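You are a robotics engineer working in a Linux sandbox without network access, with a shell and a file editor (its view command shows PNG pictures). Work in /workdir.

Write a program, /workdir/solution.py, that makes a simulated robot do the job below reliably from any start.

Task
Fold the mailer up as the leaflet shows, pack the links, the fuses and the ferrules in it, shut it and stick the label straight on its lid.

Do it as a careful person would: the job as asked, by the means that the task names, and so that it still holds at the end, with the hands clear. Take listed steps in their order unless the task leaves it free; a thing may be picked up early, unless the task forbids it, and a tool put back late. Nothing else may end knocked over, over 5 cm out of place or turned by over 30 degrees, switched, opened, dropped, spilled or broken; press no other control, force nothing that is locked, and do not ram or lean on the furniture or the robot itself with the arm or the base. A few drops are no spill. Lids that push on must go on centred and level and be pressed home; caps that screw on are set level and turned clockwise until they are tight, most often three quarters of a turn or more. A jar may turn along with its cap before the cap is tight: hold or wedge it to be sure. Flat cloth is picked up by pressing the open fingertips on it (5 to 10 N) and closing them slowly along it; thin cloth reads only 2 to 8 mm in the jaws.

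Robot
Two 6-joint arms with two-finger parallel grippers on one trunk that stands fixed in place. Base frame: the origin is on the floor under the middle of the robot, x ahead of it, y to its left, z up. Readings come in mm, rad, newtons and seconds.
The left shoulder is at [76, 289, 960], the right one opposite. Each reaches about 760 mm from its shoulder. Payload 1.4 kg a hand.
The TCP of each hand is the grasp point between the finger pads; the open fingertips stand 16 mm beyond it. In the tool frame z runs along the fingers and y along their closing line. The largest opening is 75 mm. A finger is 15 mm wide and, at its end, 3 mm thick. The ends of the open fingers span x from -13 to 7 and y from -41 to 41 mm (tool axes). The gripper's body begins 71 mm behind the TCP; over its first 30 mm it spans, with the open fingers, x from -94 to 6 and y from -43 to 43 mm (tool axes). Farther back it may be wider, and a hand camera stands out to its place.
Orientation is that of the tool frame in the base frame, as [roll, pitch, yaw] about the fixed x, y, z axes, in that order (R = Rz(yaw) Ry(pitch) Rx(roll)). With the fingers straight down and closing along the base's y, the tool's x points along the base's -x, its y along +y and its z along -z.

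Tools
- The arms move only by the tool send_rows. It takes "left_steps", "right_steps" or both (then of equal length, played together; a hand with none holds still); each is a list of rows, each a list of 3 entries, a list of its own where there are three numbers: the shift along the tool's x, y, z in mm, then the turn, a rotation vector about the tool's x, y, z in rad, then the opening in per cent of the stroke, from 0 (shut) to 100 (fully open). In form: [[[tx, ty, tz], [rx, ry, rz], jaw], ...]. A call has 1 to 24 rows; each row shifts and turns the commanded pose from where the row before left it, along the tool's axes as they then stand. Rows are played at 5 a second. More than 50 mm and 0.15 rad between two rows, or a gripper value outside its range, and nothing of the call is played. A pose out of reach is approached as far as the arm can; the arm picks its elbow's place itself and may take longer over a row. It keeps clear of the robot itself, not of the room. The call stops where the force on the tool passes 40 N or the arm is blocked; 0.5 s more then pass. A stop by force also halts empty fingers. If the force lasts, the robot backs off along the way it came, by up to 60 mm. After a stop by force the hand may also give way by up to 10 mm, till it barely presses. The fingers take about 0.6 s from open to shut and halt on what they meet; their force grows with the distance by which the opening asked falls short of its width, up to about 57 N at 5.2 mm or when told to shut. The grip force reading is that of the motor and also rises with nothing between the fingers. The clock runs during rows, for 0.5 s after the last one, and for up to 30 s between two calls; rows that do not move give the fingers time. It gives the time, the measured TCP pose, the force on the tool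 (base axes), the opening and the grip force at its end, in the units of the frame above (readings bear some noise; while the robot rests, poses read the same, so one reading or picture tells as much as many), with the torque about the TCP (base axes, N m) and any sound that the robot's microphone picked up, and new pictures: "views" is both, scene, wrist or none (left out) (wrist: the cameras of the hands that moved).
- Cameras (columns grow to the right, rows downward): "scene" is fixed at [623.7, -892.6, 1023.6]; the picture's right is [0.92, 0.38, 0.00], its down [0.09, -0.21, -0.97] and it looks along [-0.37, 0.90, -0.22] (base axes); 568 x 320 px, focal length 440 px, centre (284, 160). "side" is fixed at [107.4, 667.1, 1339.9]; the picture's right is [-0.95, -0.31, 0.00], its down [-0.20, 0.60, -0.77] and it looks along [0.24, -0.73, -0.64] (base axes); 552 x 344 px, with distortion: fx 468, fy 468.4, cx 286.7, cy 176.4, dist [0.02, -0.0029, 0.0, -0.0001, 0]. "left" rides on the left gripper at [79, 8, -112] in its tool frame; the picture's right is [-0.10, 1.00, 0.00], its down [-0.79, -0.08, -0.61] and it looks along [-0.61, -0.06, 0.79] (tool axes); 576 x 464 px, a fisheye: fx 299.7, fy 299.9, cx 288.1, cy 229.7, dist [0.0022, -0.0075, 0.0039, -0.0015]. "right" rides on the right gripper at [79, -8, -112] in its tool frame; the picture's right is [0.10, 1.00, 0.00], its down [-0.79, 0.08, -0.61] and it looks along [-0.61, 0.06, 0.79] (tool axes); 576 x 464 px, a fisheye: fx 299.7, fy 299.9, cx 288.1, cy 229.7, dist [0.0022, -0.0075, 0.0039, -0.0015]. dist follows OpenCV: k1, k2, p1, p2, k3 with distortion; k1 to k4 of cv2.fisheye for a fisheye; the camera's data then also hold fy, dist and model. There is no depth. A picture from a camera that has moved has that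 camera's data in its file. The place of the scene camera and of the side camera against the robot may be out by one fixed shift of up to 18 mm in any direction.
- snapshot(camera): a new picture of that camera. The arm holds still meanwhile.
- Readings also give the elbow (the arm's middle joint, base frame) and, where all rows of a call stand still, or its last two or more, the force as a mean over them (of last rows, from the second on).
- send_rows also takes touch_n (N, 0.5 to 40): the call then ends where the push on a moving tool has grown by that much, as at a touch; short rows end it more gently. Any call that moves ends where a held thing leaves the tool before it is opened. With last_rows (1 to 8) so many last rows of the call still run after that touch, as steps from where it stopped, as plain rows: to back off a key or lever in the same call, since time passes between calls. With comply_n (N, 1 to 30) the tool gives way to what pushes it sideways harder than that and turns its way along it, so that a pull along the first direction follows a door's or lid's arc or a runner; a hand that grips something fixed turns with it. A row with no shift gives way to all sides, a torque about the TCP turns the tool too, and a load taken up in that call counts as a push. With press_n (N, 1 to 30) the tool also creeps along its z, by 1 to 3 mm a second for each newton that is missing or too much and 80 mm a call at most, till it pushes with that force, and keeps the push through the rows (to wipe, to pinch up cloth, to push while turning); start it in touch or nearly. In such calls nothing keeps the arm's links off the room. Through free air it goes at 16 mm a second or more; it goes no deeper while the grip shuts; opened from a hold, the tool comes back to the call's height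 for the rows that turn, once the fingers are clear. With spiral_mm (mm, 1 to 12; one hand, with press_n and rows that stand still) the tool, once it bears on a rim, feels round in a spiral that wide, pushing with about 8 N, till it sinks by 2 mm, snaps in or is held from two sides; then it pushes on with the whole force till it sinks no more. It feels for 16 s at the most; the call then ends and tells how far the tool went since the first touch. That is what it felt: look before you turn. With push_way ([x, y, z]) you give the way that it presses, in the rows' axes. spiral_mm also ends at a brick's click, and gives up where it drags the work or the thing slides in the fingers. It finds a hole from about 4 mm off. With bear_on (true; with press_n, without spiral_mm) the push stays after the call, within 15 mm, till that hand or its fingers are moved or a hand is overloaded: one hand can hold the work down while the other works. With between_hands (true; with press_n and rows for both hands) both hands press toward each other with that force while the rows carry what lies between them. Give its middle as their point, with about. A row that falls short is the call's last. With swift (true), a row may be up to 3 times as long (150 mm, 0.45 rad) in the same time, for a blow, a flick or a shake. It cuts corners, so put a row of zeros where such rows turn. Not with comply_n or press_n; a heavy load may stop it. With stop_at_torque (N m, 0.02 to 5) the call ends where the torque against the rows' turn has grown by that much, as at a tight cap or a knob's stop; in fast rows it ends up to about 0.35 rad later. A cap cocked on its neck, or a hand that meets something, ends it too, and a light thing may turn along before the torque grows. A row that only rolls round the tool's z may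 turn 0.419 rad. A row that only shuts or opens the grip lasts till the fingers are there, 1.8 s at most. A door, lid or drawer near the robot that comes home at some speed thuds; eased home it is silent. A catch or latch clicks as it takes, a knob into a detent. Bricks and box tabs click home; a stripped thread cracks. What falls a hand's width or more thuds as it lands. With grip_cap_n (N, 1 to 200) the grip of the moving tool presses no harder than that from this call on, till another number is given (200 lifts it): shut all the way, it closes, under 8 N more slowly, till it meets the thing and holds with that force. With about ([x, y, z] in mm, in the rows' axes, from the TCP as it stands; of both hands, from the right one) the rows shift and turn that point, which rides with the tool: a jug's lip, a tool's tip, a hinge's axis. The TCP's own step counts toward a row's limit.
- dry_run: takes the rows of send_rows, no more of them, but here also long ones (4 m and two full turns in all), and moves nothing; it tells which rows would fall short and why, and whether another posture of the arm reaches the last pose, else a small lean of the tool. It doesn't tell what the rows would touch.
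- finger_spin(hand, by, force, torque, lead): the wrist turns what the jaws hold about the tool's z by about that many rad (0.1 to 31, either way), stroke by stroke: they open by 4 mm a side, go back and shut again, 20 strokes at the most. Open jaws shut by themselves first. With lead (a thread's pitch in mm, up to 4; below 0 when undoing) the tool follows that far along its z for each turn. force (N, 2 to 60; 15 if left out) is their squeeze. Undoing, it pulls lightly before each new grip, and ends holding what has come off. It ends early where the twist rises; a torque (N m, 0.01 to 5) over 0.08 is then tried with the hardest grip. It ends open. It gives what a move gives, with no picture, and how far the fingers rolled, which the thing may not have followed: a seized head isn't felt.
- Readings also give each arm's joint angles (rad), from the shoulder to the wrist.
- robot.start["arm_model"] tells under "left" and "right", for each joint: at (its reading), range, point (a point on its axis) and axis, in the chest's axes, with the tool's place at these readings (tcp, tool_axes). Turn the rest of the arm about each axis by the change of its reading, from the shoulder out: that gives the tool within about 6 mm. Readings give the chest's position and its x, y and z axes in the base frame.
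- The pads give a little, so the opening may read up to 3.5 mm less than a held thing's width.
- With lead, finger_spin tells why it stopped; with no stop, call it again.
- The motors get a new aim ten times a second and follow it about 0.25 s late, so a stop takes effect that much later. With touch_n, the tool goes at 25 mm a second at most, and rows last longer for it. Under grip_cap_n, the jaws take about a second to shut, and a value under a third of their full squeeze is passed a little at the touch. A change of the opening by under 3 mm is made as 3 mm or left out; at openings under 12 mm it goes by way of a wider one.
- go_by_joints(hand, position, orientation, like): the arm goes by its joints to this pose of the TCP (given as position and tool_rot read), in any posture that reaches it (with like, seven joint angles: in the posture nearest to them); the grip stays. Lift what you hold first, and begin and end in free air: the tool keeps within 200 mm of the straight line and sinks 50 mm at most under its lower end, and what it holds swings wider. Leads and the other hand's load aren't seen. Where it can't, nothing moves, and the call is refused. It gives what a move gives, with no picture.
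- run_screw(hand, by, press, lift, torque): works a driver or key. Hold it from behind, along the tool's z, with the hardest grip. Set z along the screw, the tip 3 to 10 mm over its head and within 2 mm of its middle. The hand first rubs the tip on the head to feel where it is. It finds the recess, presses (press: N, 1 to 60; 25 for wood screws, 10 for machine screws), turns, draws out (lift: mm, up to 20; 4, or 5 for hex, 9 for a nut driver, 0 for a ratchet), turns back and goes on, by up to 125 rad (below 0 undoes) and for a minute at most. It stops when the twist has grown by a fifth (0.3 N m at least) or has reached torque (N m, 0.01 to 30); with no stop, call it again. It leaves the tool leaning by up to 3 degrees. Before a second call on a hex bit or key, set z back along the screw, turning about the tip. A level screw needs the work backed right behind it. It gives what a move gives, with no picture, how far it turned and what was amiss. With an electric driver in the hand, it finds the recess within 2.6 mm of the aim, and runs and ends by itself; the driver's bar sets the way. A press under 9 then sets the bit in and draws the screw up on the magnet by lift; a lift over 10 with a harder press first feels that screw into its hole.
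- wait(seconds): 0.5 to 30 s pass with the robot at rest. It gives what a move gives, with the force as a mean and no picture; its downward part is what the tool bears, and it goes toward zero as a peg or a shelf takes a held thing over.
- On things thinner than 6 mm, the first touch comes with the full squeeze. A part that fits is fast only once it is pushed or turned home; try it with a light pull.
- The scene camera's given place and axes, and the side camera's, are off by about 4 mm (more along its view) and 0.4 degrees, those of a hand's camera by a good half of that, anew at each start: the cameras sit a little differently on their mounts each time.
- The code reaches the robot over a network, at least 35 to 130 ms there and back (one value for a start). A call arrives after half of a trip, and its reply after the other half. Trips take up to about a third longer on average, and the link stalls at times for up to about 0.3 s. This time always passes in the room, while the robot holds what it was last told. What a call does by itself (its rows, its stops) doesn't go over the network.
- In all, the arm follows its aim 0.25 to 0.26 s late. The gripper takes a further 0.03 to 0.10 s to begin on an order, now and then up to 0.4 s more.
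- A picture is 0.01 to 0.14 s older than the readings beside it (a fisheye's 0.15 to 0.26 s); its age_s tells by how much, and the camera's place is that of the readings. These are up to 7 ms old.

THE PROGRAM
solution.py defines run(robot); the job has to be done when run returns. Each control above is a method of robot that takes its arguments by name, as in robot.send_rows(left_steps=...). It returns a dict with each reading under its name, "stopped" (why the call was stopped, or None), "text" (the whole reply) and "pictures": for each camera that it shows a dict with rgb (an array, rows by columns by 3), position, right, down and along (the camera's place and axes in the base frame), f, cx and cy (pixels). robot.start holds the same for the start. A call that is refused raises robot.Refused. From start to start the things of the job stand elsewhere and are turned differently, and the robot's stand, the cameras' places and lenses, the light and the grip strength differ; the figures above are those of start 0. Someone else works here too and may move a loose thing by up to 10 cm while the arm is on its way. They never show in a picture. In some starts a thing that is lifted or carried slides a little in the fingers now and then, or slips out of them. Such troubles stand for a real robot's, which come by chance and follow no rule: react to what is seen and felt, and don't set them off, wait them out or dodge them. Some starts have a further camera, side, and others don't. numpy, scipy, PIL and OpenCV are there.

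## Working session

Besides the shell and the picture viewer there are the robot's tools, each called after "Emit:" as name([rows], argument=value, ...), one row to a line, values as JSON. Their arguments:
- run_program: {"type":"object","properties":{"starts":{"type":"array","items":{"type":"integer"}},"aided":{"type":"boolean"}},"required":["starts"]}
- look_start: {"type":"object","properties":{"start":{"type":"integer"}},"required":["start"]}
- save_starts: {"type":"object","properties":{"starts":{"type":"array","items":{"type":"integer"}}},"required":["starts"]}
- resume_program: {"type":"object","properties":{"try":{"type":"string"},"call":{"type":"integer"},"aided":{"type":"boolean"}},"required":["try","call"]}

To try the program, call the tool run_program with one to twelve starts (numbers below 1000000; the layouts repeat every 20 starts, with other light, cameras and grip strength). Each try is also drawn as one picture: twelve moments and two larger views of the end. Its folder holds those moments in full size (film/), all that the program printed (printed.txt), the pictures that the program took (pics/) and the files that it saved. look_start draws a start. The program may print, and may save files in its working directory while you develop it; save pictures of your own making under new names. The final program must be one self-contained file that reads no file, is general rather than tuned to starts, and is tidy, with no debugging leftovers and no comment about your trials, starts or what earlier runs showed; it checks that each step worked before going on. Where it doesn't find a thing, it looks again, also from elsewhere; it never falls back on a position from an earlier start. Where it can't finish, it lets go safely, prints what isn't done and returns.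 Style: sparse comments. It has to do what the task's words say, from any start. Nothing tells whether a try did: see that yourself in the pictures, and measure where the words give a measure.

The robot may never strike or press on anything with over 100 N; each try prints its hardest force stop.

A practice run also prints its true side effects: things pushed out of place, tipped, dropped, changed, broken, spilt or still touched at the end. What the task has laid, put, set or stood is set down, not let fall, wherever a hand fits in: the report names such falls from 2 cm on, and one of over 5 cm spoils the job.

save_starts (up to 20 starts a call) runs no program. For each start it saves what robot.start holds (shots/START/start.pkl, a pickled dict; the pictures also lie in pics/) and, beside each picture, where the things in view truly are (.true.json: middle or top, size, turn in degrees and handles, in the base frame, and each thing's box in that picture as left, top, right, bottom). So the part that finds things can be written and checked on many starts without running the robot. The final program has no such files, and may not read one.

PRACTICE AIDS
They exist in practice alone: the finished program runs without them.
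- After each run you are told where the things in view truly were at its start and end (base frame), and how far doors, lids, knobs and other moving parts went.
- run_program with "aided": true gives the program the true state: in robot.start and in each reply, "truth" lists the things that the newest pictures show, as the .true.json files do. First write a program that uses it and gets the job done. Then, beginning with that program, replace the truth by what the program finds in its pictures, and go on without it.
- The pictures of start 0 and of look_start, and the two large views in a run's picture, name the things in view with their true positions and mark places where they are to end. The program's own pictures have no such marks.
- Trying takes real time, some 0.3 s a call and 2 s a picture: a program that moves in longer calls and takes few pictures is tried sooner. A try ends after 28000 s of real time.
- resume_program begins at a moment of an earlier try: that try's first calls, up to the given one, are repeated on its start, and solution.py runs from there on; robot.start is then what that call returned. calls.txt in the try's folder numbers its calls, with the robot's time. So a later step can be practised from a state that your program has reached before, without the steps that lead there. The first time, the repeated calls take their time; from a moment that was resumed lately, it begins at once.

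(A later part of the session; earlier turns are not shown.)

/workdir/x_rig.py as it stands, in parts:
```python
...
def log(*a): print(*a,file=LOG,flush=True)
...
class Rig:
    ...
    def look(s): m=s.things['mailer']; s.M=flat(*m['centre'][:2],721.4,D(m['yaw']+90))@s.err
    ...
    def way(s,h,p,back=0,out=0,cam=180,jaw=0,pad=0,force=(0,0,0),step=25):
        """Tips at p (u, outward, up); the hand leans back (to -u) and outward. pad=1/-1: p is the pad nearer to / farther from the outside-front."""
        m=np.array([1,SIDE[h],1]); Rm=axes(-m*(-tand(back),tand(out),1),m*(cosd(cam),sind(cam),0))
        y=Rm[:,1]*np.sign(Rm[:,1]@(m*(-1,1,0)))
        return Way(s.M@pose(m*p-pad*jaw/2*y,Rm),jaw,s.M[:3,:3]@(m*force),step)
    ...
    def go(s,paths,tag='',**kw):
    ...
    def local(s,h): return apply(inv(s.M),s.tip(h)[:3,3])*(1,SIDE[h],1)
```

Emit:
resume_program(try="011_start5", call=7, aided=true)

```text
start 5: the program crashed; ended at 19 s after 1 calls; force stops 0; side effects: none; picture: runs/019_start5/film.png
truly, at the start (base frame, mm): mailer middle [351.0, 0.0, 721.0], turned -80.0 degrees; links middle [543.0, -144.0, 737.0], turned -4.0 degrees; mailer inside top [355.0, 1.0, 723.0], turned -80.0 degrees; fuses middle [537.0, -222.0, 737.0], turned -4.0 degrees; ferrules middle [531.0, -300.0, 737.0], turned -4.0 degrees; label middle [442.0, 405.0, 795.0], turned -91.0 degrees; mailer left front ear middle [249.0, 86.0, 721.0], turned to -0.0 degrees (shut 90.0, open 0.0); mailer left outer wall middle [330.0, 117.0, 721.0], turned to -0.0 degrees (shut 90.0, open 0.0); mailer front wall middle [266.0, -15.0, 721.0], turned to 0.0 degrees (shut 90.0, open 0.0); mailer left wall top middle [323.0, 156.0, 721.0], turned to -0.0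 degrees (shut 90.0, open 0.0); mailer left inner wall middle [317.0, 193.0, 721.0], turned to -0.0 degrees (shut 90.0, open 0.0); mailer left back ear middle [417.0, 117.0, 721.0], turned to 0.0 degrees (shut 90.0, open 0.0); mailer back wall middle [437.0, 16.0, 721.0], turned to -0.0 degrees (shut 90.0, open 0.0); mailer right front ear middle [285.0, -116.0, 721.0], turned to -0.0 degrees (shut 90.0, open 0.0); mailer right outer wall middle [372.0, -117.0, 721.0], turned to -0.0 degrees (shut 90.0, open 0.0); mailer left lid wing middle [503.0, 127.0, 721.0], turned to 0.0 degrees (shut 90.0, open 0.0)
truly, at the end (base frame, mm): mailer middle [378.0, 18.0, 722.0], turned -82.0 degrees; links middle [543.0, -144.0, 737.0], turned -4.0 degrees; mailer inside top [382.0, 18.0, 723.0], turned -82.0 degrees; fuses middle [537.0, -222.0, 737.0], turned -4.0 degrees; ferrules middle [531.0, -300.0, 737.0], turned -4.0 degrees; label middle [442.0, 405.0, 795.0], turned -91.0 degrees; mailer front wall middle [292.0, 6.0, 722.0], turned to 0.0 degrees (shut 90.0, open 0.0); mailer right outer wall middle [394.0, -100.0, 722.0], turned to 0.0 degrees (shut 90.0, open 0.0); mailer left front ear middle [280.0, 108.0, 722.0], turned to 0.0 degrees (shut 90.0, open 0.0); mailer back wall middle [465.0, 30.0, 722.0], turned to -0.0 degrees (shut 90.0, open 0.0); mailer right back ear middle [477.0, -72.0, 722.0], turned to 0.0 degrees (shut 90.0, open 0.0); mailer right wall top middle [399.0, -139.0, 722.0], turned to 0.0 degrees (shut 90.0, open 0.0); mailer right front ear middle [307.0, -95.0, 722.0], turned to 0.0 degrees (shut 90.0, open 0.0); mailer right inner wall middle [405.0, -176.0, 722.0], turned to 0.0 degrees (shut 90.0, open 0.0); mailer left outer wall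 middle [362.0, 136.0, 722.0], turned to -0.0 degrees (shut 90.0, open 0.0); mailer right lid wing middle [562.0, -56.0, 722.0], turned to 0.0 degrees (shut 90.0, open 0.0)
truly, parts that move: mailer left front ear turns from 90 (shut) to 0 (open) degrees: -0 at the start, -0 to -0 on the way, 0 at the end; mailer left outer wall turns from 90 (shut) to 0 (open) degrees: -0 at the start, -0 to -0 on the way, -0 at the end; mailer front wall turns from 90 (shut) to 0 (open) degrees: 0 at the start, 0 to 0 on the way, 0 at the end; mailer left wall top turns from 90 (shut) to 0 (open) degrees: -0 at the start, -0 to -0 on the way, 0 at the end; mailer left inner wall turns from 90 (shut) to 0 (open) degrees: -0 at the start, -0 to -0 on the way, -0 at the end; mailer left back ear turns from 90 (shut) to 0 (open) degrees: 0 at the start, 0 to 0 on the way, 0 at the end; mailer back wall turns from 90 (shut) to 0 (open) degrees: -0 at the start, -0 to -0 on the way, -0 at the end; mailer right front ear turns from 90 (shut) to 0 (open) degrees: -0 at the start, -0 to -0 on the way, 0 at the end
Traceback (most recent call last):
  File "solution.py", line 261, in run
    g.go({L:[g.way(L,(-135,35,60),back=10,cam=90)],R:[g.way(R,(10,40,60),0,38,170)]});front_wall(g); g.look(); front_ear(g,L); side_up(g,L); g.look(); side_roll(g,L)
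                                                                                      ~~~~~~~~~~^^^
  File "solution.py", line 222, in front_wall
    g.go({h:[g.way(h,(-135,35,110),**k)],o:[g.way(o,(25,40,110),0,38,90)]}); hold(g,o,25,40)
    ~~~~^^^^^^^^^^^^^^^^^^^^^^^^^^^^^^^^^^^^^^^^^^^^^^^^^^^^^^^^^^^^^^^^^^^
  File "solution.py", line 185, in go
    assert np.linalg.norm(E[:3,3])<50 and np.linalg.norm(rotvec(E[:3,:3]))<.15,(h,tag,E)
           ^^^^^^^^^^^^^^^^^^^^^^^^^^^^^^^^^^^^^^^^^^^^^^^^^^^^^^^^^^^^^^^^^^^
AssertionError: ('right', '', array([[ 1. ,  0.2, -0. , -8.1],
       [-0.2,  1. , -0. ,  8.9],
       [ 0. ,  0. ,  1. , -7.9],
       [ 0. ,  0. ,  0. ,  1. ]]))
```

```bash
cd /workdir && ls && cat x_rig.py && cat steps.py && cat build.py
```

```text
build.py
calib1.pkl
calib1.py
calib2.py
calib3.py
d.py
e1.py
e2.py
fing.py
flatfit.py
geo.py
layouts.py
log.txt
mont.py
pics
rep.py
runs
shots
solution.py
src
st
start0
steps.py
t.py
v
x_calib.py
x_rig.py

import pickle, time
from collections import namedtuple
np.set_printoptions(precision=1,suppress=True,linewidth=170)
CAL={(5, 'left'): [-0.0316, 0.0394, -0.0487, 0.0764, -0.0246, 0.0254], (5, 'right'): [-0.0056, -0.0014, 0.015, -0.0087, 0.0009, 0.0071], (16, 'left'): [0.0022, 0.0198, -0.0296, 0.0491, 0.0488, -0.0018], (16, 'right'): [-0.0058, -0.0256, 0.0434, -0.0517, -0.0282, -0.0335],(0,'left'):[0]*6,(0,'right'):[0]*6}
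FRICTION=np.array([3,12,7,5,7,5.5])*1e-3
KP=np.array([80,80,80,10,10,10.])
LOG=open('log.txt','w')
def log(*a): print(*a,file=LOG,flush=True)
def rd(r,h): return pose(r[h+'_position'],Rotation.from_euler('xyz',r[h+'_tool_rot']).as_matrix())
D=math.radians
sind=lambda a:math.sin(D(a))
cosd=lambda a:math.cos(D(a))
tand=lambda a:math.tan(D(a))
L,R=HANDS
OTHER={L:R,R:L}
END=pose((0,0,TIP))
Way=namedtuple('Way','T jaw force step')
class Rig:
    def __init__(s,robot,start,state=None):
        s.robot=robot; s.off={h:np.array(CAL[start,h]) for h in HANDS}; s.r=robot.start
        s.cmd={h:rd(s.r,h) for h in HANDS}; s.ff={h:np.zeros(6) for h in HANDS}
        s.aim={h:Way(s.tip(h),75.,np.zeros(3),0) for h in HANDS}; s.n=0; s.states={}; s.things={}; s.err=np.eye(4); s.M=None
        if state: s.__dict__.update(pickle.loads(state)); s.aim={h:Way(*s.aim[h]) for h in HANDS}
        s.note()
        if s.M is None: s.look()
    def note(s):
        for t in s.r.get('truth',[]): s.things[t['name']]=t
        s.states[s.n]=s.state()
        if not hasattr(s.robot,'shot'): pickle.dump(s.states,open('states.pkl','wb'))
    def state(s): return pickle.dumps({**{k:getattr(s,k) for k in ('cmd','ff','n','things','M')},'aim':{h:tuple(s.aim[h]) for h in HANDS}})
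    def look(s): m=s.things['mailer']; s.M=flat(*m['centre'][:2],721.4,D(m['yaw']+90))@s.err
    def angle(s,n): return s.things['mailer '+n]['now']
    def q(s,h): return inverse(h,rd(s.r,h))[0]
    def tip(s,h): return forward(h,s.q(h)+s.off[h])@END
    def way(s,h,p,back=0,out=0,cam=180,jaw=0,pad=0,force=(0,0,0),step=25):
        """Tips at p (u, outward, up); the hand leans back (to -u) and outward. pad=1/-1: p is the pad nearer to / farther from the outside-front."""
        m=np.array([1,SIDE[h],1]); Rm=axes(-m*(-tand(back),tand(out),1),m*(cosd(cam),sind(cam),0))
        y=Rm[:,1]*np.sign(Rm[:,1]@(m*(-1,1,0)))
        return Way(s.M@pose(m*p-pad*jaw/2*y,Rm),jaw,s.M[:3,:3]@(m*force),step)
    def expand(s,h,ways):
        out=[]; A=s.aim[h]
        for B in ways:
            d=gap(A.T,B.T); n=int(max(np.linalg.norm(d[:3])/B.step,np.linalg.norm(d[3:])/.12,abs(B.jaw-A.jaw)/20,np.linalg.norm(B.force-A.force)/3))+1
            out+=[Way(blend(A.T,B.T,t),A.jaw+(B.jaw-A.jaw)*t,A.force+(B.force-A.force)*t,0) for t in np.arange(1,n+1)/n]; A=B
        return out
    def go(s,paths,tag='',**kw):
        paths={h:s.expand(h,P) for h,P in paths.items()}; n=max(len(p) for p in paths.values()); rows={}
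        for h,P in paths.items():
            rows[h]=[]; last=inverse(h,s.aim[h].T@inv(END))[0]
            for w in P+[P[-1]]*(n-len(P)):
                q,m=inverse(h,w.T@inv(END))
                if m<0: log('LIMIT',h,tag,q.round(2).tolist(),round(m,2))
                s.ff[h]=np.clip(s.ff[h]+4*(q-last),-FRICTION,FRICTION); last=q
                _,PP,AA=chain(h,q); dq=np.cross(AA,w.T[:3,3]-PP)@w.force/1000/KP
                C=forward(h,q-s.off[h]+s.ff[h]+dq); E=inv(s.cmd[h])@C
                assert np.linalg.norm(E[:3,3])<50 and np.linalg.norm(rotvec(E[:3,:3]))<.15,(h,tag,E)
                rows[h].append([list(E[:3,3]),list(rotvec(E[:3,:3])),w.jaw/.75]); s.cmd[h]=C
            s.aim[h]=P[-1]
        txt=''
        for i in range(0,n,24):
            s.r=s.robot.send_rows(**{h+'_steps':rows[h][i:i+24] for h in paths},**{k:v for k,v in kw.items() if k!='views' or i+24>=n}); s.n+=1
            txt+=' '.join(l for l in s.r['text'].split('\n') if not l.startswith(('left_','right_','left joints','right joints','clock','chest')))
            if s.r['stopped'] or 'out of reach' in s.r['text']:
                s.note(); s.report(paths,tag,txt); raise SystemExit('short')
        s.note(); s.report(paths,tag,txt)
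        if tag and hasattr(s.robot,'shot'): s.robot.shot(tag)
    def report(s,hands,tag,extra=''):
        Mi=inv(s.M); txt=f'{s.n} {tag}'; m=s.things['mailer']
        for h in hands: txt+=f" {h[0]} e{np.int_((Mi[:3,:3]@gap(s.aim[h].T,s.tip(h))[:3]).round())} F{np.int_(np.round(s.r[h+'_force']))}"
        log(txt,s.r['stopped'] or '',np.int_(apply(Mi,m['centre'])[:2].round()),round(m['yaw']+90),m['tilt'] or '',' '.join(t['name'][7:].replace('left ','L').replace('right ','R').replace(' wall','').replace(' ','_')+f"={t['now']:.0f}" for t in sorted(s.r.get('truth',[]),key=lambda t:t['name']) if 'now' in t and abs(t['now'])>2),extra)
    def wait(s,t): s.r={**s.r,**s.robot.wait(seconds=t)}; s.n+=1; s.note()
    def snap(s,cam):
        s.r={**s.r,**s.robot.snapshot(camera=cam)}; s.n+=1; s.note(); s.report([],'snap '+cam)
    def local(s,h): return apply(inv(s.M),s.tip(h)[:3,3])*(1,SIDE[h],1)
def hold(g,h,u=0,v=30,out=38,cam=90,press=10):
    w=lambda z,**k: g.way(h,(u,v,z),0,out,cam,**k)
    g.go({h:[w(110),w(14),w(1,step=4),w(2,force=(0,0,-press))]})
def release(g,h):
    A=g.aim[h]; g.go({h:[A._replace(force=A.force*0,step=5),A._replace(T=pose((0,0,110))@A.T,force=A.force*0,step=20)]})
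def land(g,h,u,v,**k):
    g.go({h:[g.way(h,(u,v,30),**k),g.way(h,(u,v,6),step=10,**k),g.way(h,(u,v,-4.5),step=2.5,**k)]})
    return g.local(h)[2]

def crease(g,h,hinge,dirn,length,to=70,**k):
    "hinge (u,v), dirn: unit (u,v) from hinge to edge"
    hinge=np.array(hinge,float); dirn=np.array(dirn,float)
    at=lambda r,z,**kk: g.way(h,(*(hinge+dirn*r),z),**{**k,**kk})
    z=land(g,h,*(hinge+dirn*(length+10)),**k); r=length-12
    g.go({h:[at(length+10,z),at(r,z,step=2.5),at(r,z+5,step=1),at(r-1,z+12,step=2)]+[at(r*cosd(a),r*sind(a)+z,step=5) for a in np.linspace(20,to,6)]},'creased',views='wrist')
    g.go({h:[at(length*cosd(to)+6,length*sind(to)+20,step=8)]})
def front_wall(g,h=L):
    o=OTHER[h]; k=dict(back=10,cam=90)
    g.go({h:[g.way(h,(-135,35,110),**k)],o:[g.way(o,(25,40,110),0,38,90)]}); hold(g,o,25,40)
    crease(g,h,(-51.5,35),(-1,0),71,**k)
    arc=lambda a,r,v=35,**kk: g.way(h,(-51.5-r*cosd(a),v,r*sind(a)),**{**k,**kk})
    g.go({h:[g.way(h,(-135,40,70),**k),g.way(h,(-135,45,10),**k)]},'out',views='wrist')
    g.go({h:[arc(12,66,45,step=8),arc(30,58,45,step=8),arc(45,55,50,step=8)]+[arc(a,55,55,out=30,step=10) for a in (60,80,100,120,137)]+[arc(139,55,55,out=30,force=(0,0,-2))]},'front',views='wrist')
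    g.wait(25)
    g.go({h:[arc(a,58,55,out=30) for a in (120,100,80,60)]+[g.way(h,(-105,60,110),**k)]},'off',views='wrist')
def front_ear(g,h,a=80):
    def at(e,r,s=45,off=4,**k):
        v=80+r*cosd(e)+off*sind(e); n=r*sind(e)-off*cosd(e)
        return g.way(h,(-51.5-s*cosd(a)+n*sind(a),v,s*sind(a)+n*cosd(a)),**{**dict(out=35,cam=90,step=10),**k})
    g.go({h:[at(-35,45,110,step=25),at(-35,45,step=25)]})
    g.go({h:[at(e,36,35) for e in (0,25,50,75,100,120,135)]},'ear',views='wrist')
    g.wait(10)
    g.go({h:[at(e,36,35) for e in (110,85,60,35)]+[at(35,45,110,step=25)]},'off',views='wrist')
def side_up(g,h):
    k=dict(back=0,out=10)
    g.go({h:[g.way(h,(-15,242,110),**k)]})
    crease(g,h,(-15,159),(0,1),71,**k)
    arc=lambda a,r,**kk: g.way(h,(-10,159+r*cosd(a),r*sind(a)+2),**{**k,**kk})
    g.go({h:[g.way(h,(-10,243,70),**k),g.way(h,(-10,243,8),**k)]},'out',views='wrist')
    g.go({h:[arc(8,66,step=8),arc(28,56,step=8),arc(45,52,step=8,out=20)]+[arc(a,50,out=25,step=10) for a in (60,80,100,120,140,155)]},'fold',views='wrist')
    g.wait(4)
    g.go({h:[arc(a,52,out=25) for a in (130,105,80,55)]+[g.way(h,(-10,215,40),10,40)]},'off',views='wrist')
def side_roll(g,h):
    k=dict(back=10,out=45,jaw=45,pad=1)
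    g.go({h:[g.way(h,(-5,215,25),**k)]})
    g.go({h:[g.way(h,(-5,215,6),**k),g.way(h,(-5,174,5),step=10,**k),g.way(h,(-5,170,-4),step=2.5,**k)]},'land',views='wrist')
    z=g.local(h)[2]-22.5*sind(45)
    arc=lambda a,r,**kk: g.way(h,(-5,83+r*cosd(a)+1.5*sind(a),r*sind(a)+z*cosd(a)),**{**k,**kk})
    g.go({h:[arc(0,87),arc(0,62,step=2.5),arc(5,62,step=1.5),arc(15,60,step=3)]},'lift',views='wrist')
    g.go({h:[arc(a,r,step=6,back=20,jaw=j) for a,r,j in ((30,57,48),(45,54,52),(60,51,56),(75,48,60),(93,45,62))]},'up',views='wrist')
    for z,w,out in ((42,46,29),(38,38,21),(33,22,11),(32,12,3),(32,0,0)):
        g.go({h:[g.way(h,(3,82.5 if w else 79.6,z),25,out,jaw=w,pad=1,step=4)]*(3 if w==0 else 1)},'roll',views='wrist',grip_cap_n=25)
    g.go({h:[g.way(h,(3,79.6,32),25,0,jaw=24)]*3+[g.way(h,(-20,79.6,100),25,0,jaw=24,step=10),g.way(h,(-20,130,130),25,20,jaw=24)]},'off',views='both')
import sys, pickle, numpy as np
# build.py start "code" [run call]
src=open('src/a_math.py').read()+open('x_rig.py').read()+open('steps.py').read()
st=None
if len(sys.argv)>3:
    st=pickle.load(open(f'runs/{sys.argv[3]}/states.pkl','rb'))[int(sys.argv[4])]; d=pickle.loads(st)
    if 'jaw' in d:
        E=np.eye(4);E[2,3]=16; d['aim']={h:(d['aim'][h]@E,d['jaw'][h],d['force'][h],0) for h in d['aim']}; del d['jaw'],d['force']; st=pickle.dumps(d)
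open('solution.py','w').write(src+f'\nSTATE={st!r}\ndef run(robot):\n    g=Rig(robot,{sys.argv[1]},STATE)\n    '+sys.argv[2].replace('\n','\n    ')+'\n')
```

```bash
cd /workdir && cat src/a_math.py && cat d.py
```

```text
import math

import cv2
import numpy as np
from scipy.ndimage import map_coordinates
from scipy.spatial.transform import Rotation

HANDS = ('left', 'right')
UP = np.array([0.0, 0.0, 1.0])
TIP = 16.0


# ---------------------------------------------------------------- geometry

def unit(v):
    v = np.asarray(v, float)
    return v / np.linalg.norm(v)


def rot(v):
    return cv2.Rodrigues(np.asarray(v, float))[0]


def rotvec(R):
    return Rotation.from_matrix(R).as_rotvec()


def pose(p=(0, 0, 0), R=None):
    T = np.eye(4)
    T[:3, 3] = p
    if R is not None:
        T[:3, :3] = R
    return T


def inv(T):
    return pose(-T[:3, :3].T @ T[:3, 3], T[:3, :3].T)


def apply(T, P):
    return np.asarray(P, float) @ T[:3, :3].T + T[:3, 3]


def screw(point, axis, angle):
    R = rot(np.asarray(axis, float) * angle)
    return pose(point - R @ point, R)


def twist(x):
    return pose(x[:3], rot(x[3:6]))


def gap(A, B):
    return np.r_[B[:3, 3] - A[:3, 3], rotvec(B[:3, :3] @ A[:3, :3].T)]


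def blend(A, B, s):
    d = gap(A, B) * s
    return pose(A[:3, 3] + d[:3], rot(d[3:]) @ A[:3, :3])


def axes(z, x):
    z = unit(z)
    x = unit(x - z * np.dot(x, z))
    return np.c_[x, np.cross(z, x), z]


def flat(x, y, z, yaw):
    return pose((x, y, z), rot(UP * yaw))


def yaw_of(T):
    return math.atan2(T[1, 0], T[0, 0])


def wrap(a):
    return (a + math.pi) % (2 * math.pi) - math.pi


# -------------------------------------------------------------- kinematics

SIDE = {'left': 1, 'right': -1}
JOINT_AT = np.array([[60, 0, 919.1], [80, 0, 960], [80, 0, 1224], [325, 0, 1284], [399, 0, 1323.5], [434.3, 0, 1284]])
JOINT_ZERO = np.array([0, 0, math.pi / 2, 0, math.pi / 2, 0])
JOINT_LOW = np.array([-2.583, -1.535, 0.035, -1.535, 0.035, -2.059])
JOINT_HIGH = np.array([3.019, 2.059, 3.054, 1.535, 3.106, 2.059])
TOOL_ZERO = pose((565.3, 0, 1240), axes((1, 0, 0), (0, 0, -1)))
UPPER, FORE, FORE_TILT = 264.0, math.hypot(245, 60), math.atan2(60, 245)


def chain(hand, q):
    """The tool's pose, and each joint's point and axis, at joint angles q."""
    s = SIDE[hand]
    ways = np.array([[0, 0, -s], [0, 1, 0], [0, 1, 0], [0, 1, 0], [0, 0, s], [-s, 0, 0]], float)
    T = pose((0, 300 * s, 0))
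    points, turned = [], []
    for at, way, angle in zip(JOINT_AT, ways, q - JOINT_ZERO):
        points.append(apply(T, at))
        turned.append(T[:3, :3] @ way)
        T = T @ screw(at, way, angle)
    return T @ TOOL_ZERO, np.array(points), np.array(turned)


def forward(hand, q):
    return chain(hand, q)[0]


def inverse(hand, T):
    """Elbow-up joint angles for a tool pose, and their least margin to a limit (negative: out of reach)."""
    s = SIDE[hand]
    w = apply(T, (-44, 0, -166.3)) - (60, 300 * s, 960)
    heading = math.atan2(w[1], w[0])
    R = rot(-UP * heading) @ T[:3, :3]
    z = R[:, 2]
    pitch = math.atan2(-z[2], z[0])
    pitch += 2 * math.pi * (pitch < -2)
    swing = math.asin(np.clip(z[1], -1, 1))
    x = rot(-UP * swing) @ rot((0, -pitch, 0)) @ R[:, 0]
    roll = math.atan2(x[1], -x[2])
    r = math.hypot(w[0], w[1]) - 20 - 74 * math.cos(pitch)
    h = w[2] + 74 * math.sin(pitch)
    c = (r * r + h * h - UPPER ** 2 - FORE ** 2) / (2 * UPPER * FORE)
    bend = math.acos(np.clip(c, -1, 1))
    lean = math.atan2(r, h) - math.atan2(FORE * math.sin(bend), UPPER + FORE * math.cos(bend))
    elbow = bend + FORE_TILT
    q = np.array([-s * heading, lean, elbow, pitch - lean - elbow + math.pi / 2, math.pi / 2 + s * swing, -s * roll])
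    margin = min((q - JOINT_LOW).min(), (JOINT_HIGH - q).min(), (0.97 - c) * 2)
    return q, margin
import sys,os
from rep import *
exec(open('x_rig.py').read()+open('steps.py').read())
def begin(name=None,**k):
    r=Robot(**k)
    if name:
        st,gs=pickle.load(open(f'st/{name}.pkl','rb')); r.__dict__.update(st); r.start=r.reply(); return r,Rig(r,0,gs)
    return r,Rig(r,0)
def keep(name,r,g): os.makedirs('st',exist_ok=True); pickle.dump((r.save(),g.state()),open(f'st/{name}.pkl','wb'))
def cheat(r,name,a):
    i=r.names.index(name); r.c[i]=(a-.7)/1.115; r.j[i]=a+9; r.d.qpos[r.ja[i]]=D(a); r.tick(100)
if __name__=='__main__':
    try: exec(sys.argv[1])
    finally:
        print(open('log.txt').read().replace('base/Rf0+','').replace('base/Rf0-','').replace('base/Lf0+','').replace('base/Lf0-','').replace('[ ]','').replace('  ',' '))
        if r.frames: r.sheet()
```

```bash
cd /workdir && sed -i 's|np.linalg.norm(d\[3:\])/.12|np.linalg.norm(d[3:])/.105|' x_rig.py && python3 build.py 5 "g.go({L:[g.way(L,(-135,35,60),back=10,cam=90)],R:[g.way(R,(10,40,60),0,38,170)]});front_wall(g); g.look(); front_ear(g,L); side_up(g,L); g.look(); side_roll(g,L)" 011_start5 7 && echo ok; ls start0/pics; cat mont.py
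```

```text
ok
000_left.json
000_left.png
000_right.json
000_right.png
000_scene.json
000_scene.png
000_side.json
000_side.png
import sys, cv2, numpy as np
# usage: mont.py out cols scale [crop x0,y0,x1,y1|-] [rot] files...
out, cols, sc, crop, rot = sys.argv[1], int(sys.argv[2]), float(sys.argv[3]), sys.argv[4], int(sys.argv[5])
ims=[]
for f in sys.argv[6:]:
    im=cv2.imread(f)
    if crop!='-':
        x0,y0,x1,y1=map(int,crop.split(',')); im=im[y0:y1,x0:x1]
    if rot: im=im[::-1,::-1]
    im=cv2.resize(im,None,fx=sc,fy=sc,interpolation=cv2.INTER_CUBIC if sc>1 else cv2.INTER_AREA)
    cv2.putText(im,f.split('/')[-1][:-4],(3,12),0,0.4,(0,255,255),1)
    ims.append(im)
h=max(i.shape[0] for i in ims); w=max(i.shape[1] for i in ims)
ims=[np.pad(i,((0,h-i.shape[0]),(0,w-i.shape[1]),(0,0))) for i in ims]
while len(ims)%cols: ims.append(np.zeros_like(ims[0]))
cv2.imwrite(out,np.vstack([np.hstack(ims[i:i+cols]) for i in range(0,len(ims),cols)]))
```

Emit:
resume_program(try="011_start5", call=7, aided=true)

```text
start 5: the program crashed; ended at 38 s after 6 calls; force stops 0; side effects: mb box is still touched; picture: runs/020_start5/film.png
truly, at the start (base frame, mm): mailer middle [351.0, 0.0, 721.0], turned -80.0 degrees; links middle [543.0, -144.0, 737.0], turned -4.0 degrees; mailer inside top [355.0, 1.0, 723.0], turned -80.0 degrees; fuses middle [537.0, -222.0, 737.0], turned -4.0 degrees; ferrules middle [531.0, -300.0, 737.0], turned -4.0 degrees; label middle [442.0, 405.0, 795.0], turned -91.0 degrees; mailer left front ear middle [249.0, 86.0, 721.0], turned to -0.0 degrees (shut 90.0, open 0.0); mailer left outer wall middle [330.0, 117.0, 721.0], turned to -0.0 degrees (shut 90.0, open 0.0); mailer front wall middle [266.0, -15.0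, 721.0], turned to 0.0 degrees (shut 90.0, open 0.0); mailer left wall top middle [323.0, 156.0, 721.0], turned to -0.0 degrees (shut 90.0, open 0.0); mailer left inner wall middle [317.0, 193.0, 721.0], turned to -0.0 degrees (shut 90.0, open 0.0); mailer left back ear middle [417.0, 117.0, 721.0], turned to 0.0 degrees (shut 90.0, open 0.0); mailer back wall middle [437.0, 16.0, 721.0], turned to -0.0 degrees (shut 90.0, open 0.0); mailer right front ear middle [285.0, -116.0, 721.0], turned to -0.0 degrees (shut 90.0, open 0.0); mailer right outer wall middle [372.0, -117.0, 721.0], turned to -0.0 degrees (shut 90.0, open 0.0); mailer left lid wing middle [503.0, 127.0, 721.0], turned to 0.0 degrees (shut 90.0, open 0.0)
truly, at the end (base frame, mm): mailer middle [379.0, 18.0, 721.0], turned -83.0 degrees; links middle [543.0, -144.0, 737.0], turned -4.0 degrees; mailer inside top [383.0, 19.0, 723.0], turned -83.0 degrees; fuses middle [537.0, -222.0, 737.0], turned -4.0 degrees; ferrules middle [531.0, -300.0, 737.0], turned -4.0 degrees; label middle [442.0, 405.0, 795.0], turned -91.0 degrees; mailer right outer wall middle [394.0, -100.0, 722.0], turned to 0.0 degrees (shut 90.0, open 0.0); mailer front wall middle [293.0, 7.0, 722.0], turned to 1.0 degrees (shut 90.0, open 0.0); mailer right back ear middle [477.0, -73.0, 722.0], turned to 0.0 degrees (shut 90.0, open 0.0); mailer back wall middle [465.0, 29.0, 721.0], turned to -0.0 degrees (shut 90.0, open 0.0); mailer left front ear middle [281.0, 109.0, 722.0], turned to 0.0 degrees (shut 90.0, open 0.0); mailer right wall top middle [399.0, -139.0, 722.0], turned to 0.0 degrees (shut 90.0, open 0.0); mailer right front ear middle [307.0, -95.0, 722.0], turned to 0.0 degrees (shut 90.0, open 0.0); mailer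 left outer wall middle [363.0, 136.0, 721.0], turned to -0.0 degrees (shut 90.0, open 0.0); mailer right inner wall middle [404.0, -176.0, 722.0], turned to -0.0 degrees (shut 90.0, open 0.0); mailer right lid wing middle [562.0, -57.0, 722.0], turned to 0.0 degrees (shut 90.0, open 0.0)
truly, parts that move: mailer left front ear turns from 90 (shut) to 0 (open) degrees: -0 at the start, -0 to -0 on the way, 0 at the end; mailer left outer wall turns from 90 (shut) to 0 (open) degrees: -0 at the start, -0 to -0 on the way, -0 at the end; mailer front wall turns from 90 (shut) to 0 (open) degrees: 0 at the start, 0 to 1 on the way, 1 at the end; mailer left wall top turns from 90 (shut) to 0 (open) degrees: -0 at the start, -0 to -0 on the way, -0 at the end; mailer left inner wall turns from 90 (shut) to 0 (open) degrees: -0 at the start, -0 to -0 on the way, -0 at the end; mailer left back ear turns from 90 (shut) to 0 (open) degrees: 0 at the start, 0 to 0 on the way, 0 at the end; mailer back wall turns from 90 (shut) to 0 (open) degrees: -0 at the start, -0 to -0 on the way, -0 at the end; mailer right front ear turns from 90 (shut) to 0 (open) degrees: -0 at the start, -0 to -0 on the way, 0 at the end
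Traceback (most recent call last):
  File "solution.py", line 261, in run
    g.go({L:[g.way(L,(-135,35,60),back=10,cam=90)],R:[g.way(R,(10,40,60),0,38,170)]});front_wall(g); g.look(); front_ear(g,L); side_up(g,L); g.look(); side_roll(g,L)
                                                                                      ~~~~~~~~~~^^^
  File "solution.py", line 223, in front_wall
    crease(g,h,(-51.5,35),(-1,0),71,**k)
    ~~~~~~^^^^^^^^^^^^^^^^^^^^^^^^^^^^^^
  File "solution.py", line 218, in crease
    g.go({h:[at(length+10,z),at(r,z,step=2.5),at(r,z+5,step=1),at(r-1,z+12,step=2)]+[at(r*cosd(a),r*sind(a)+z,step=5) for a in np.linspace(20,to,6)]},'creased',views='wrist')
    ~~~~^^^^^^^^^^^^^^^^^^^^^^^^^^^^^^^^^^^^^^^^^^^^^^^^^^^^^^^^^^^^^^^^^^^^^^^^^^^^^^^^^^^^^^^^^^^^^^^^^^^^^^^^^^^^^^^^^^^^^^^^^^^^^^^^^^^^^^^^^^^^^^^^^^^^^^^^^^^^^^^^^^^^^^
  File "solution.py", line 195, in go
    if tag and hasattr(s.robot,'shot'): s.robot.shot(tag)
                                        ~~~~~~~~~~~~^^^^^
TypeError: Robot.__getattr__.<locals>.call() takes 0 positional arguments but 1 was given
```

```bash
cd /workdir && sed -i "s|hasattr(s.robot,'shot')|hasattr(type(s.robot),'shot')|g" x_rig.py && cat runs/020_start5/log.txt && python3 build.py 5 "g.go({L:[g.way(L,(-135,35,60),back=10,cam=90)],R:[g.way(R,(10,40,60),0,38,170)]});front_wall(g); g.look(); front_ear(g,L); side_up(g,L); g.look(); side_roll(g,L)" 011_start5 7 && python3 mont.py v/a.png 3 0.8 - 0 $(ls runs/020_start5/pics/*.png | tail -3)
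```

```text
8  l e[-1  1  1] F[0 1 0] r e[-1 -1 -1] F[2 2 0]  [0 0] 8   
9  l e[1 0 0] F[ 0  0 -1] r e[-1 -1 -2] F[ 4  1 -1]  [0 0] 8   
10  r e[-2 -2  0] F[ 1  0 12]  [0 0] 8   
11  l e[0 1 5] F[-1  1  6]  [0 0] 8   
13 creased l e[-1 -1  0] F[ 0 -1 -1]  [1 0] 7   
```

View /workdir/runs/020_start5/film.png

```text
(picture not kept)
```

```bash
cd /workdir && ls runs | tr '\n' ' '; cat runs/013_start16/log.txt | cut -c1-200 | head -60; ls runs/013_start16
```

```text
002_start0 003_start16 003_start3 003_start5 004_start5 005_start5 006_start5 007_start5 008_start5 009_start5 010_start5 011_start5 012_start5 013_start16 014_start16 015_start16 016_start16 017_start16 018_start16 019_start5 020_start5 1 go l tip [ 24.4 243.1  57. ] err [-0.5  3.1 -3. ] F [ 0.  -0.2  1.2] w 0.0 r tip [19.6 -8.1 50.3] err [-0.4  1.9  0.3] F [-1.7 -0.4  1.7] w 0.0 
       [324.0, 10.0, 721.0] -87.0 0 {}
2 land r tip [17.1 -8.2  4.9] err [-2.8  1.7  5.8] F [-2.6 -2.1  5.6] w 0.0 
       [324.0, 10.0, 721.0] -87.0 0 {}
3 press r tip [16.8 -9.6  3.1] err [-3.1  0.5  3.1] F [-1.9 -0.3 12.2] w 0.0 
       [324.0, 10.0, 721.0] -87.0 0 {}
4 A over l tip [ 23.  242.4   5.4] err [-2.   2.4 -0.6] F [-1.1 -0.2  0.7] w 0.0 
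       [324.0, 10.0, 721.0] -87.0 0 {}
5 land l tip [ 22.7 242.1  -3.1] err [-2.2  2.1  0.9] F [-0.9  0.6  3.3] w 0.0 
       [324.0, 10.0, 721.0] -87.0 0 {}
z0 -3.100026994485067
6 slide l tip [ 22.6 236.7  -3. ] err [-2.2 12.1  0.3] F [-1.8  4.   4.7] w 0.0 
       [324.0, 10.0, 721.0] -87.0 0 {}
7 lift l tip [ 22.9 235.5  15.2] err [-2.1 10.8 -1.6] F [ 0.3  3.8 -1.4] w 0.0 
       [324.0, 10.0, 721.0] -87.0 0 {'Linner': 3, 'Lwall top': 3, 'Louter': 4}
8 off l tip [ 23.1 247.2  23.8] err [-1.8  0.2 -1.1] F [-1.4 -0.6 -0.9] w 0.0 
       [324.0, 10.0, 721.0] -87.0 0 {'Linner': 1}
9 A over l tip [ 24.  238.9   5.2] err [-1.  -1.1 -0.8] F [-0.9  0.3  1.5] w 0.0 
       [324.0, 10.0, 721.0] -87.0 0 {'Linner': 1}
10 land l tip [ 22.5 238.7  -3.1] err [-2.4 -1.3  0.9] F [-1.3  1.3  4.9] w 0.0 
       [324.0, 10.0, 721.0] -87.0 0 {'Linner': 1}
z0 -3.055582915501375
11 slide l tip [ 22.8 236.   -3. ] err [-2.1 18.8  0.2] F [-1.4  6.4  5.9] w 0.0 
       [324.0, 10.0, 721.0] -87.0 0 {'Linner': 1}
12 lift l tip [ 22.8 234.5  14.5] err [-2.2 17.3 -2.2] F [ 2.6  3.5 -2. ] w 0.0 
       [324.0, 10.0, 721.0] -87.0 0 {'Linner': 4, 'Lwall top': 4, 'Louter': 3}
13 off l tip [ 19.1 247.5  22.4] err [-5.7  0.4 -2.5] F [ 0.8 -0.2 -1.2] w 0.0 
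       [324.0, 10.0, 721.0] -87.0 0 {'Linner': 1}
14 B over l tip [ 24.7 240.2   4.5] err [-0.4  0.2 -1.5] F [-1.6 -1.7  2.5] w 0.0 
       [324.0, 10.0, 721.0] -87.0 0 {'Linner': 1}
15 land l tip [ 21.6 239.9  -1.5] err [-3.2 -0.   2.5] F [-1.5  0.1  4.3] w 0.0 
       [324.0, 10.0, 721.0] -87.0 0 {}
z0 -1.5421878312059338
16 slide l tip [ 21.6 236.6  -0.9] err [-3.4 12.   1. ] F [-1.8  6.1  2.9] w 0.0 
       [324.0, 10.0, 721.0] -87.0 0 {}
17 lift l tip [ 19.2 224.8  17.5] err [-5.6  0.7 -0.9] F [ 0.5  0.5 -2. ] w 0.0 
       [324.0, 10.0, 721.0] -87.0 0 {'Linner': 1, 'Lwall top': 1}
18 off l tip [ 22.9 249.   23.6] err [-2.1  1.8 -1.3] F [-0.2 -1.3 -0.7] w 0.0 
       [324.0, 10.0, 721.0] -87.0 0 {'Linner': 1, 'Lwall top': 1}
19 B over l tip [ 21.9 241.5   4.2] err [-3.   1.4 -1.8] F [0.4 0.5 3. ] w 0.0 
       [324.0, 10.0, 721.0] -87.0 0 {'Linner': 1, 'Lwall top': 1}
20 land l tip [ 20.  240.9  -3.2] err [-4.8  0.8  0.8] F [-2.5  0.6  3.3] w 0.0 
       [324.0, 10.0, 721.0] -87.0 0 {'Linner': 1, 'Lwall top': 1}
z0 -3.166258719124704
21 slide l tip [ 20.5 236.2  -2.7] err [-4.3 19.3  1. ] F [-0.6  9.5  5.2] w 0.0 
       [324.0, 10.0, 721.0] -87.0 0 {'Linner': 1, 'Lwall top': 1}
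22 lift l tip [ 20.7 235.8   9.8] err [-4.2 18.6 -6.4] F [ 0.9  5.4 -1.2] w 0.0 
       [324.0, 10.0, 721.0] -87.0 0 {'Linner': 3, 'Lwall top': 4, 'Louter': 2}
23 off l tip [ 20.7 249.9  24.3] err [-4.1  2.6 -0.6] F [ 0.3  0.2 -1.8] w 0.0 
       [324.0, 10.0, 721.0] -87.0 0 {'Linner': 1}
24 C over l tip [ 21.6 238.8   4.9] err [-3.4 -1.2 -1.1] F [-0.1  0.6  2.1] w 0.0 
       [324.0, 10.0, 721.0] -87.0 0 {'Linner': 1}
25 land l tip [ 19.6 239.2  -3.1] err [-5.3 -0.8  0.9] F [-0.5  0.2  4.3] w 0.0 
       [324.0, 10.0, 721.0] -87.0 0 {'Linner': 1}
z0 -3.1210166605960694
26 slide l tip [ 22.  235.8  -2.6] err [-2.9 11.   0.5] F [-2.5  4.   1.8] w 0.0 
       [324.0, 10.0, 721.0] -87.0 0 {}
27 lift l tip [ 22.3 234.2  16. ] err [-2.7  9.4 -0.9] F [-0.7  1.6 -1.6] w 0.0 
       [324.0, 10.0, 721.0] -87.0 0 {'Linner': 3, 'Lwall top': 3, 'Louter': 4}
28 off l tip [ 22.4 249.4  25.7] err [-2.6  2.2  0.7] F [ 1.8 -1.4 -0.9] w 0.0 
calls.txt
film
film.png
log.txt
pics
printed.txt
solution.py
states.pkl
```

```bash
cd /workdir && cat >> steps.py <<'E'
def test_lift(g,h,hinge,dirn,length,dz,pre,**k):
    hinge=np.array(hinge,float); dirn=np.array(dirn,float)
    at=lambda r,z,**kk: g.way(h,(*(hinge+dirn*r),z),**{**k,**kk})
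    log('TEST',dz,pre,k)
    g.go({h:[at(length+9,14),at(length+9,3,step=6),at(length+9,-5,step=2.5)]}); z=g.local(h)[2]; r=length-pre
    g.go({h:[at(length+9,z+dz),at(r,z+dz,step=2.5)]},views='wrist')
    g.go({h:[at(r,z+5,step=1),at(r-1,z+11,step=2)]},views='wrist')
    g.go({h:[at(r-1,z+1,step=3),at(length+9,z+3,step=8),at(length+9,14)]}); g.look()
E
python3 build.py 5 "g.go({L:[g.way(L,(-135,35,60),back=10,cam=90)],R:[g.way(R,(10,40,60),0,38,170)]}); g.go({R:[g.way(R,(25,40,110),0,38,90)]}); hold(g,R,25,40)
for b,dz,pre in ((10,0,12),(10,-2,14),(10,-4,14),(0,-2,14),(0,-4,14),(20,-2,14),(20,-4,14),(35,-2,14),(35,-4,14),(15,-3,20),(5,-3,8),(-8,-3,14)): test_lift(g,L,(-51.5,35),(-1,0),71,dz,pre,back=b,cam=90)" 011_start5 7
```

```text
(no output)
```

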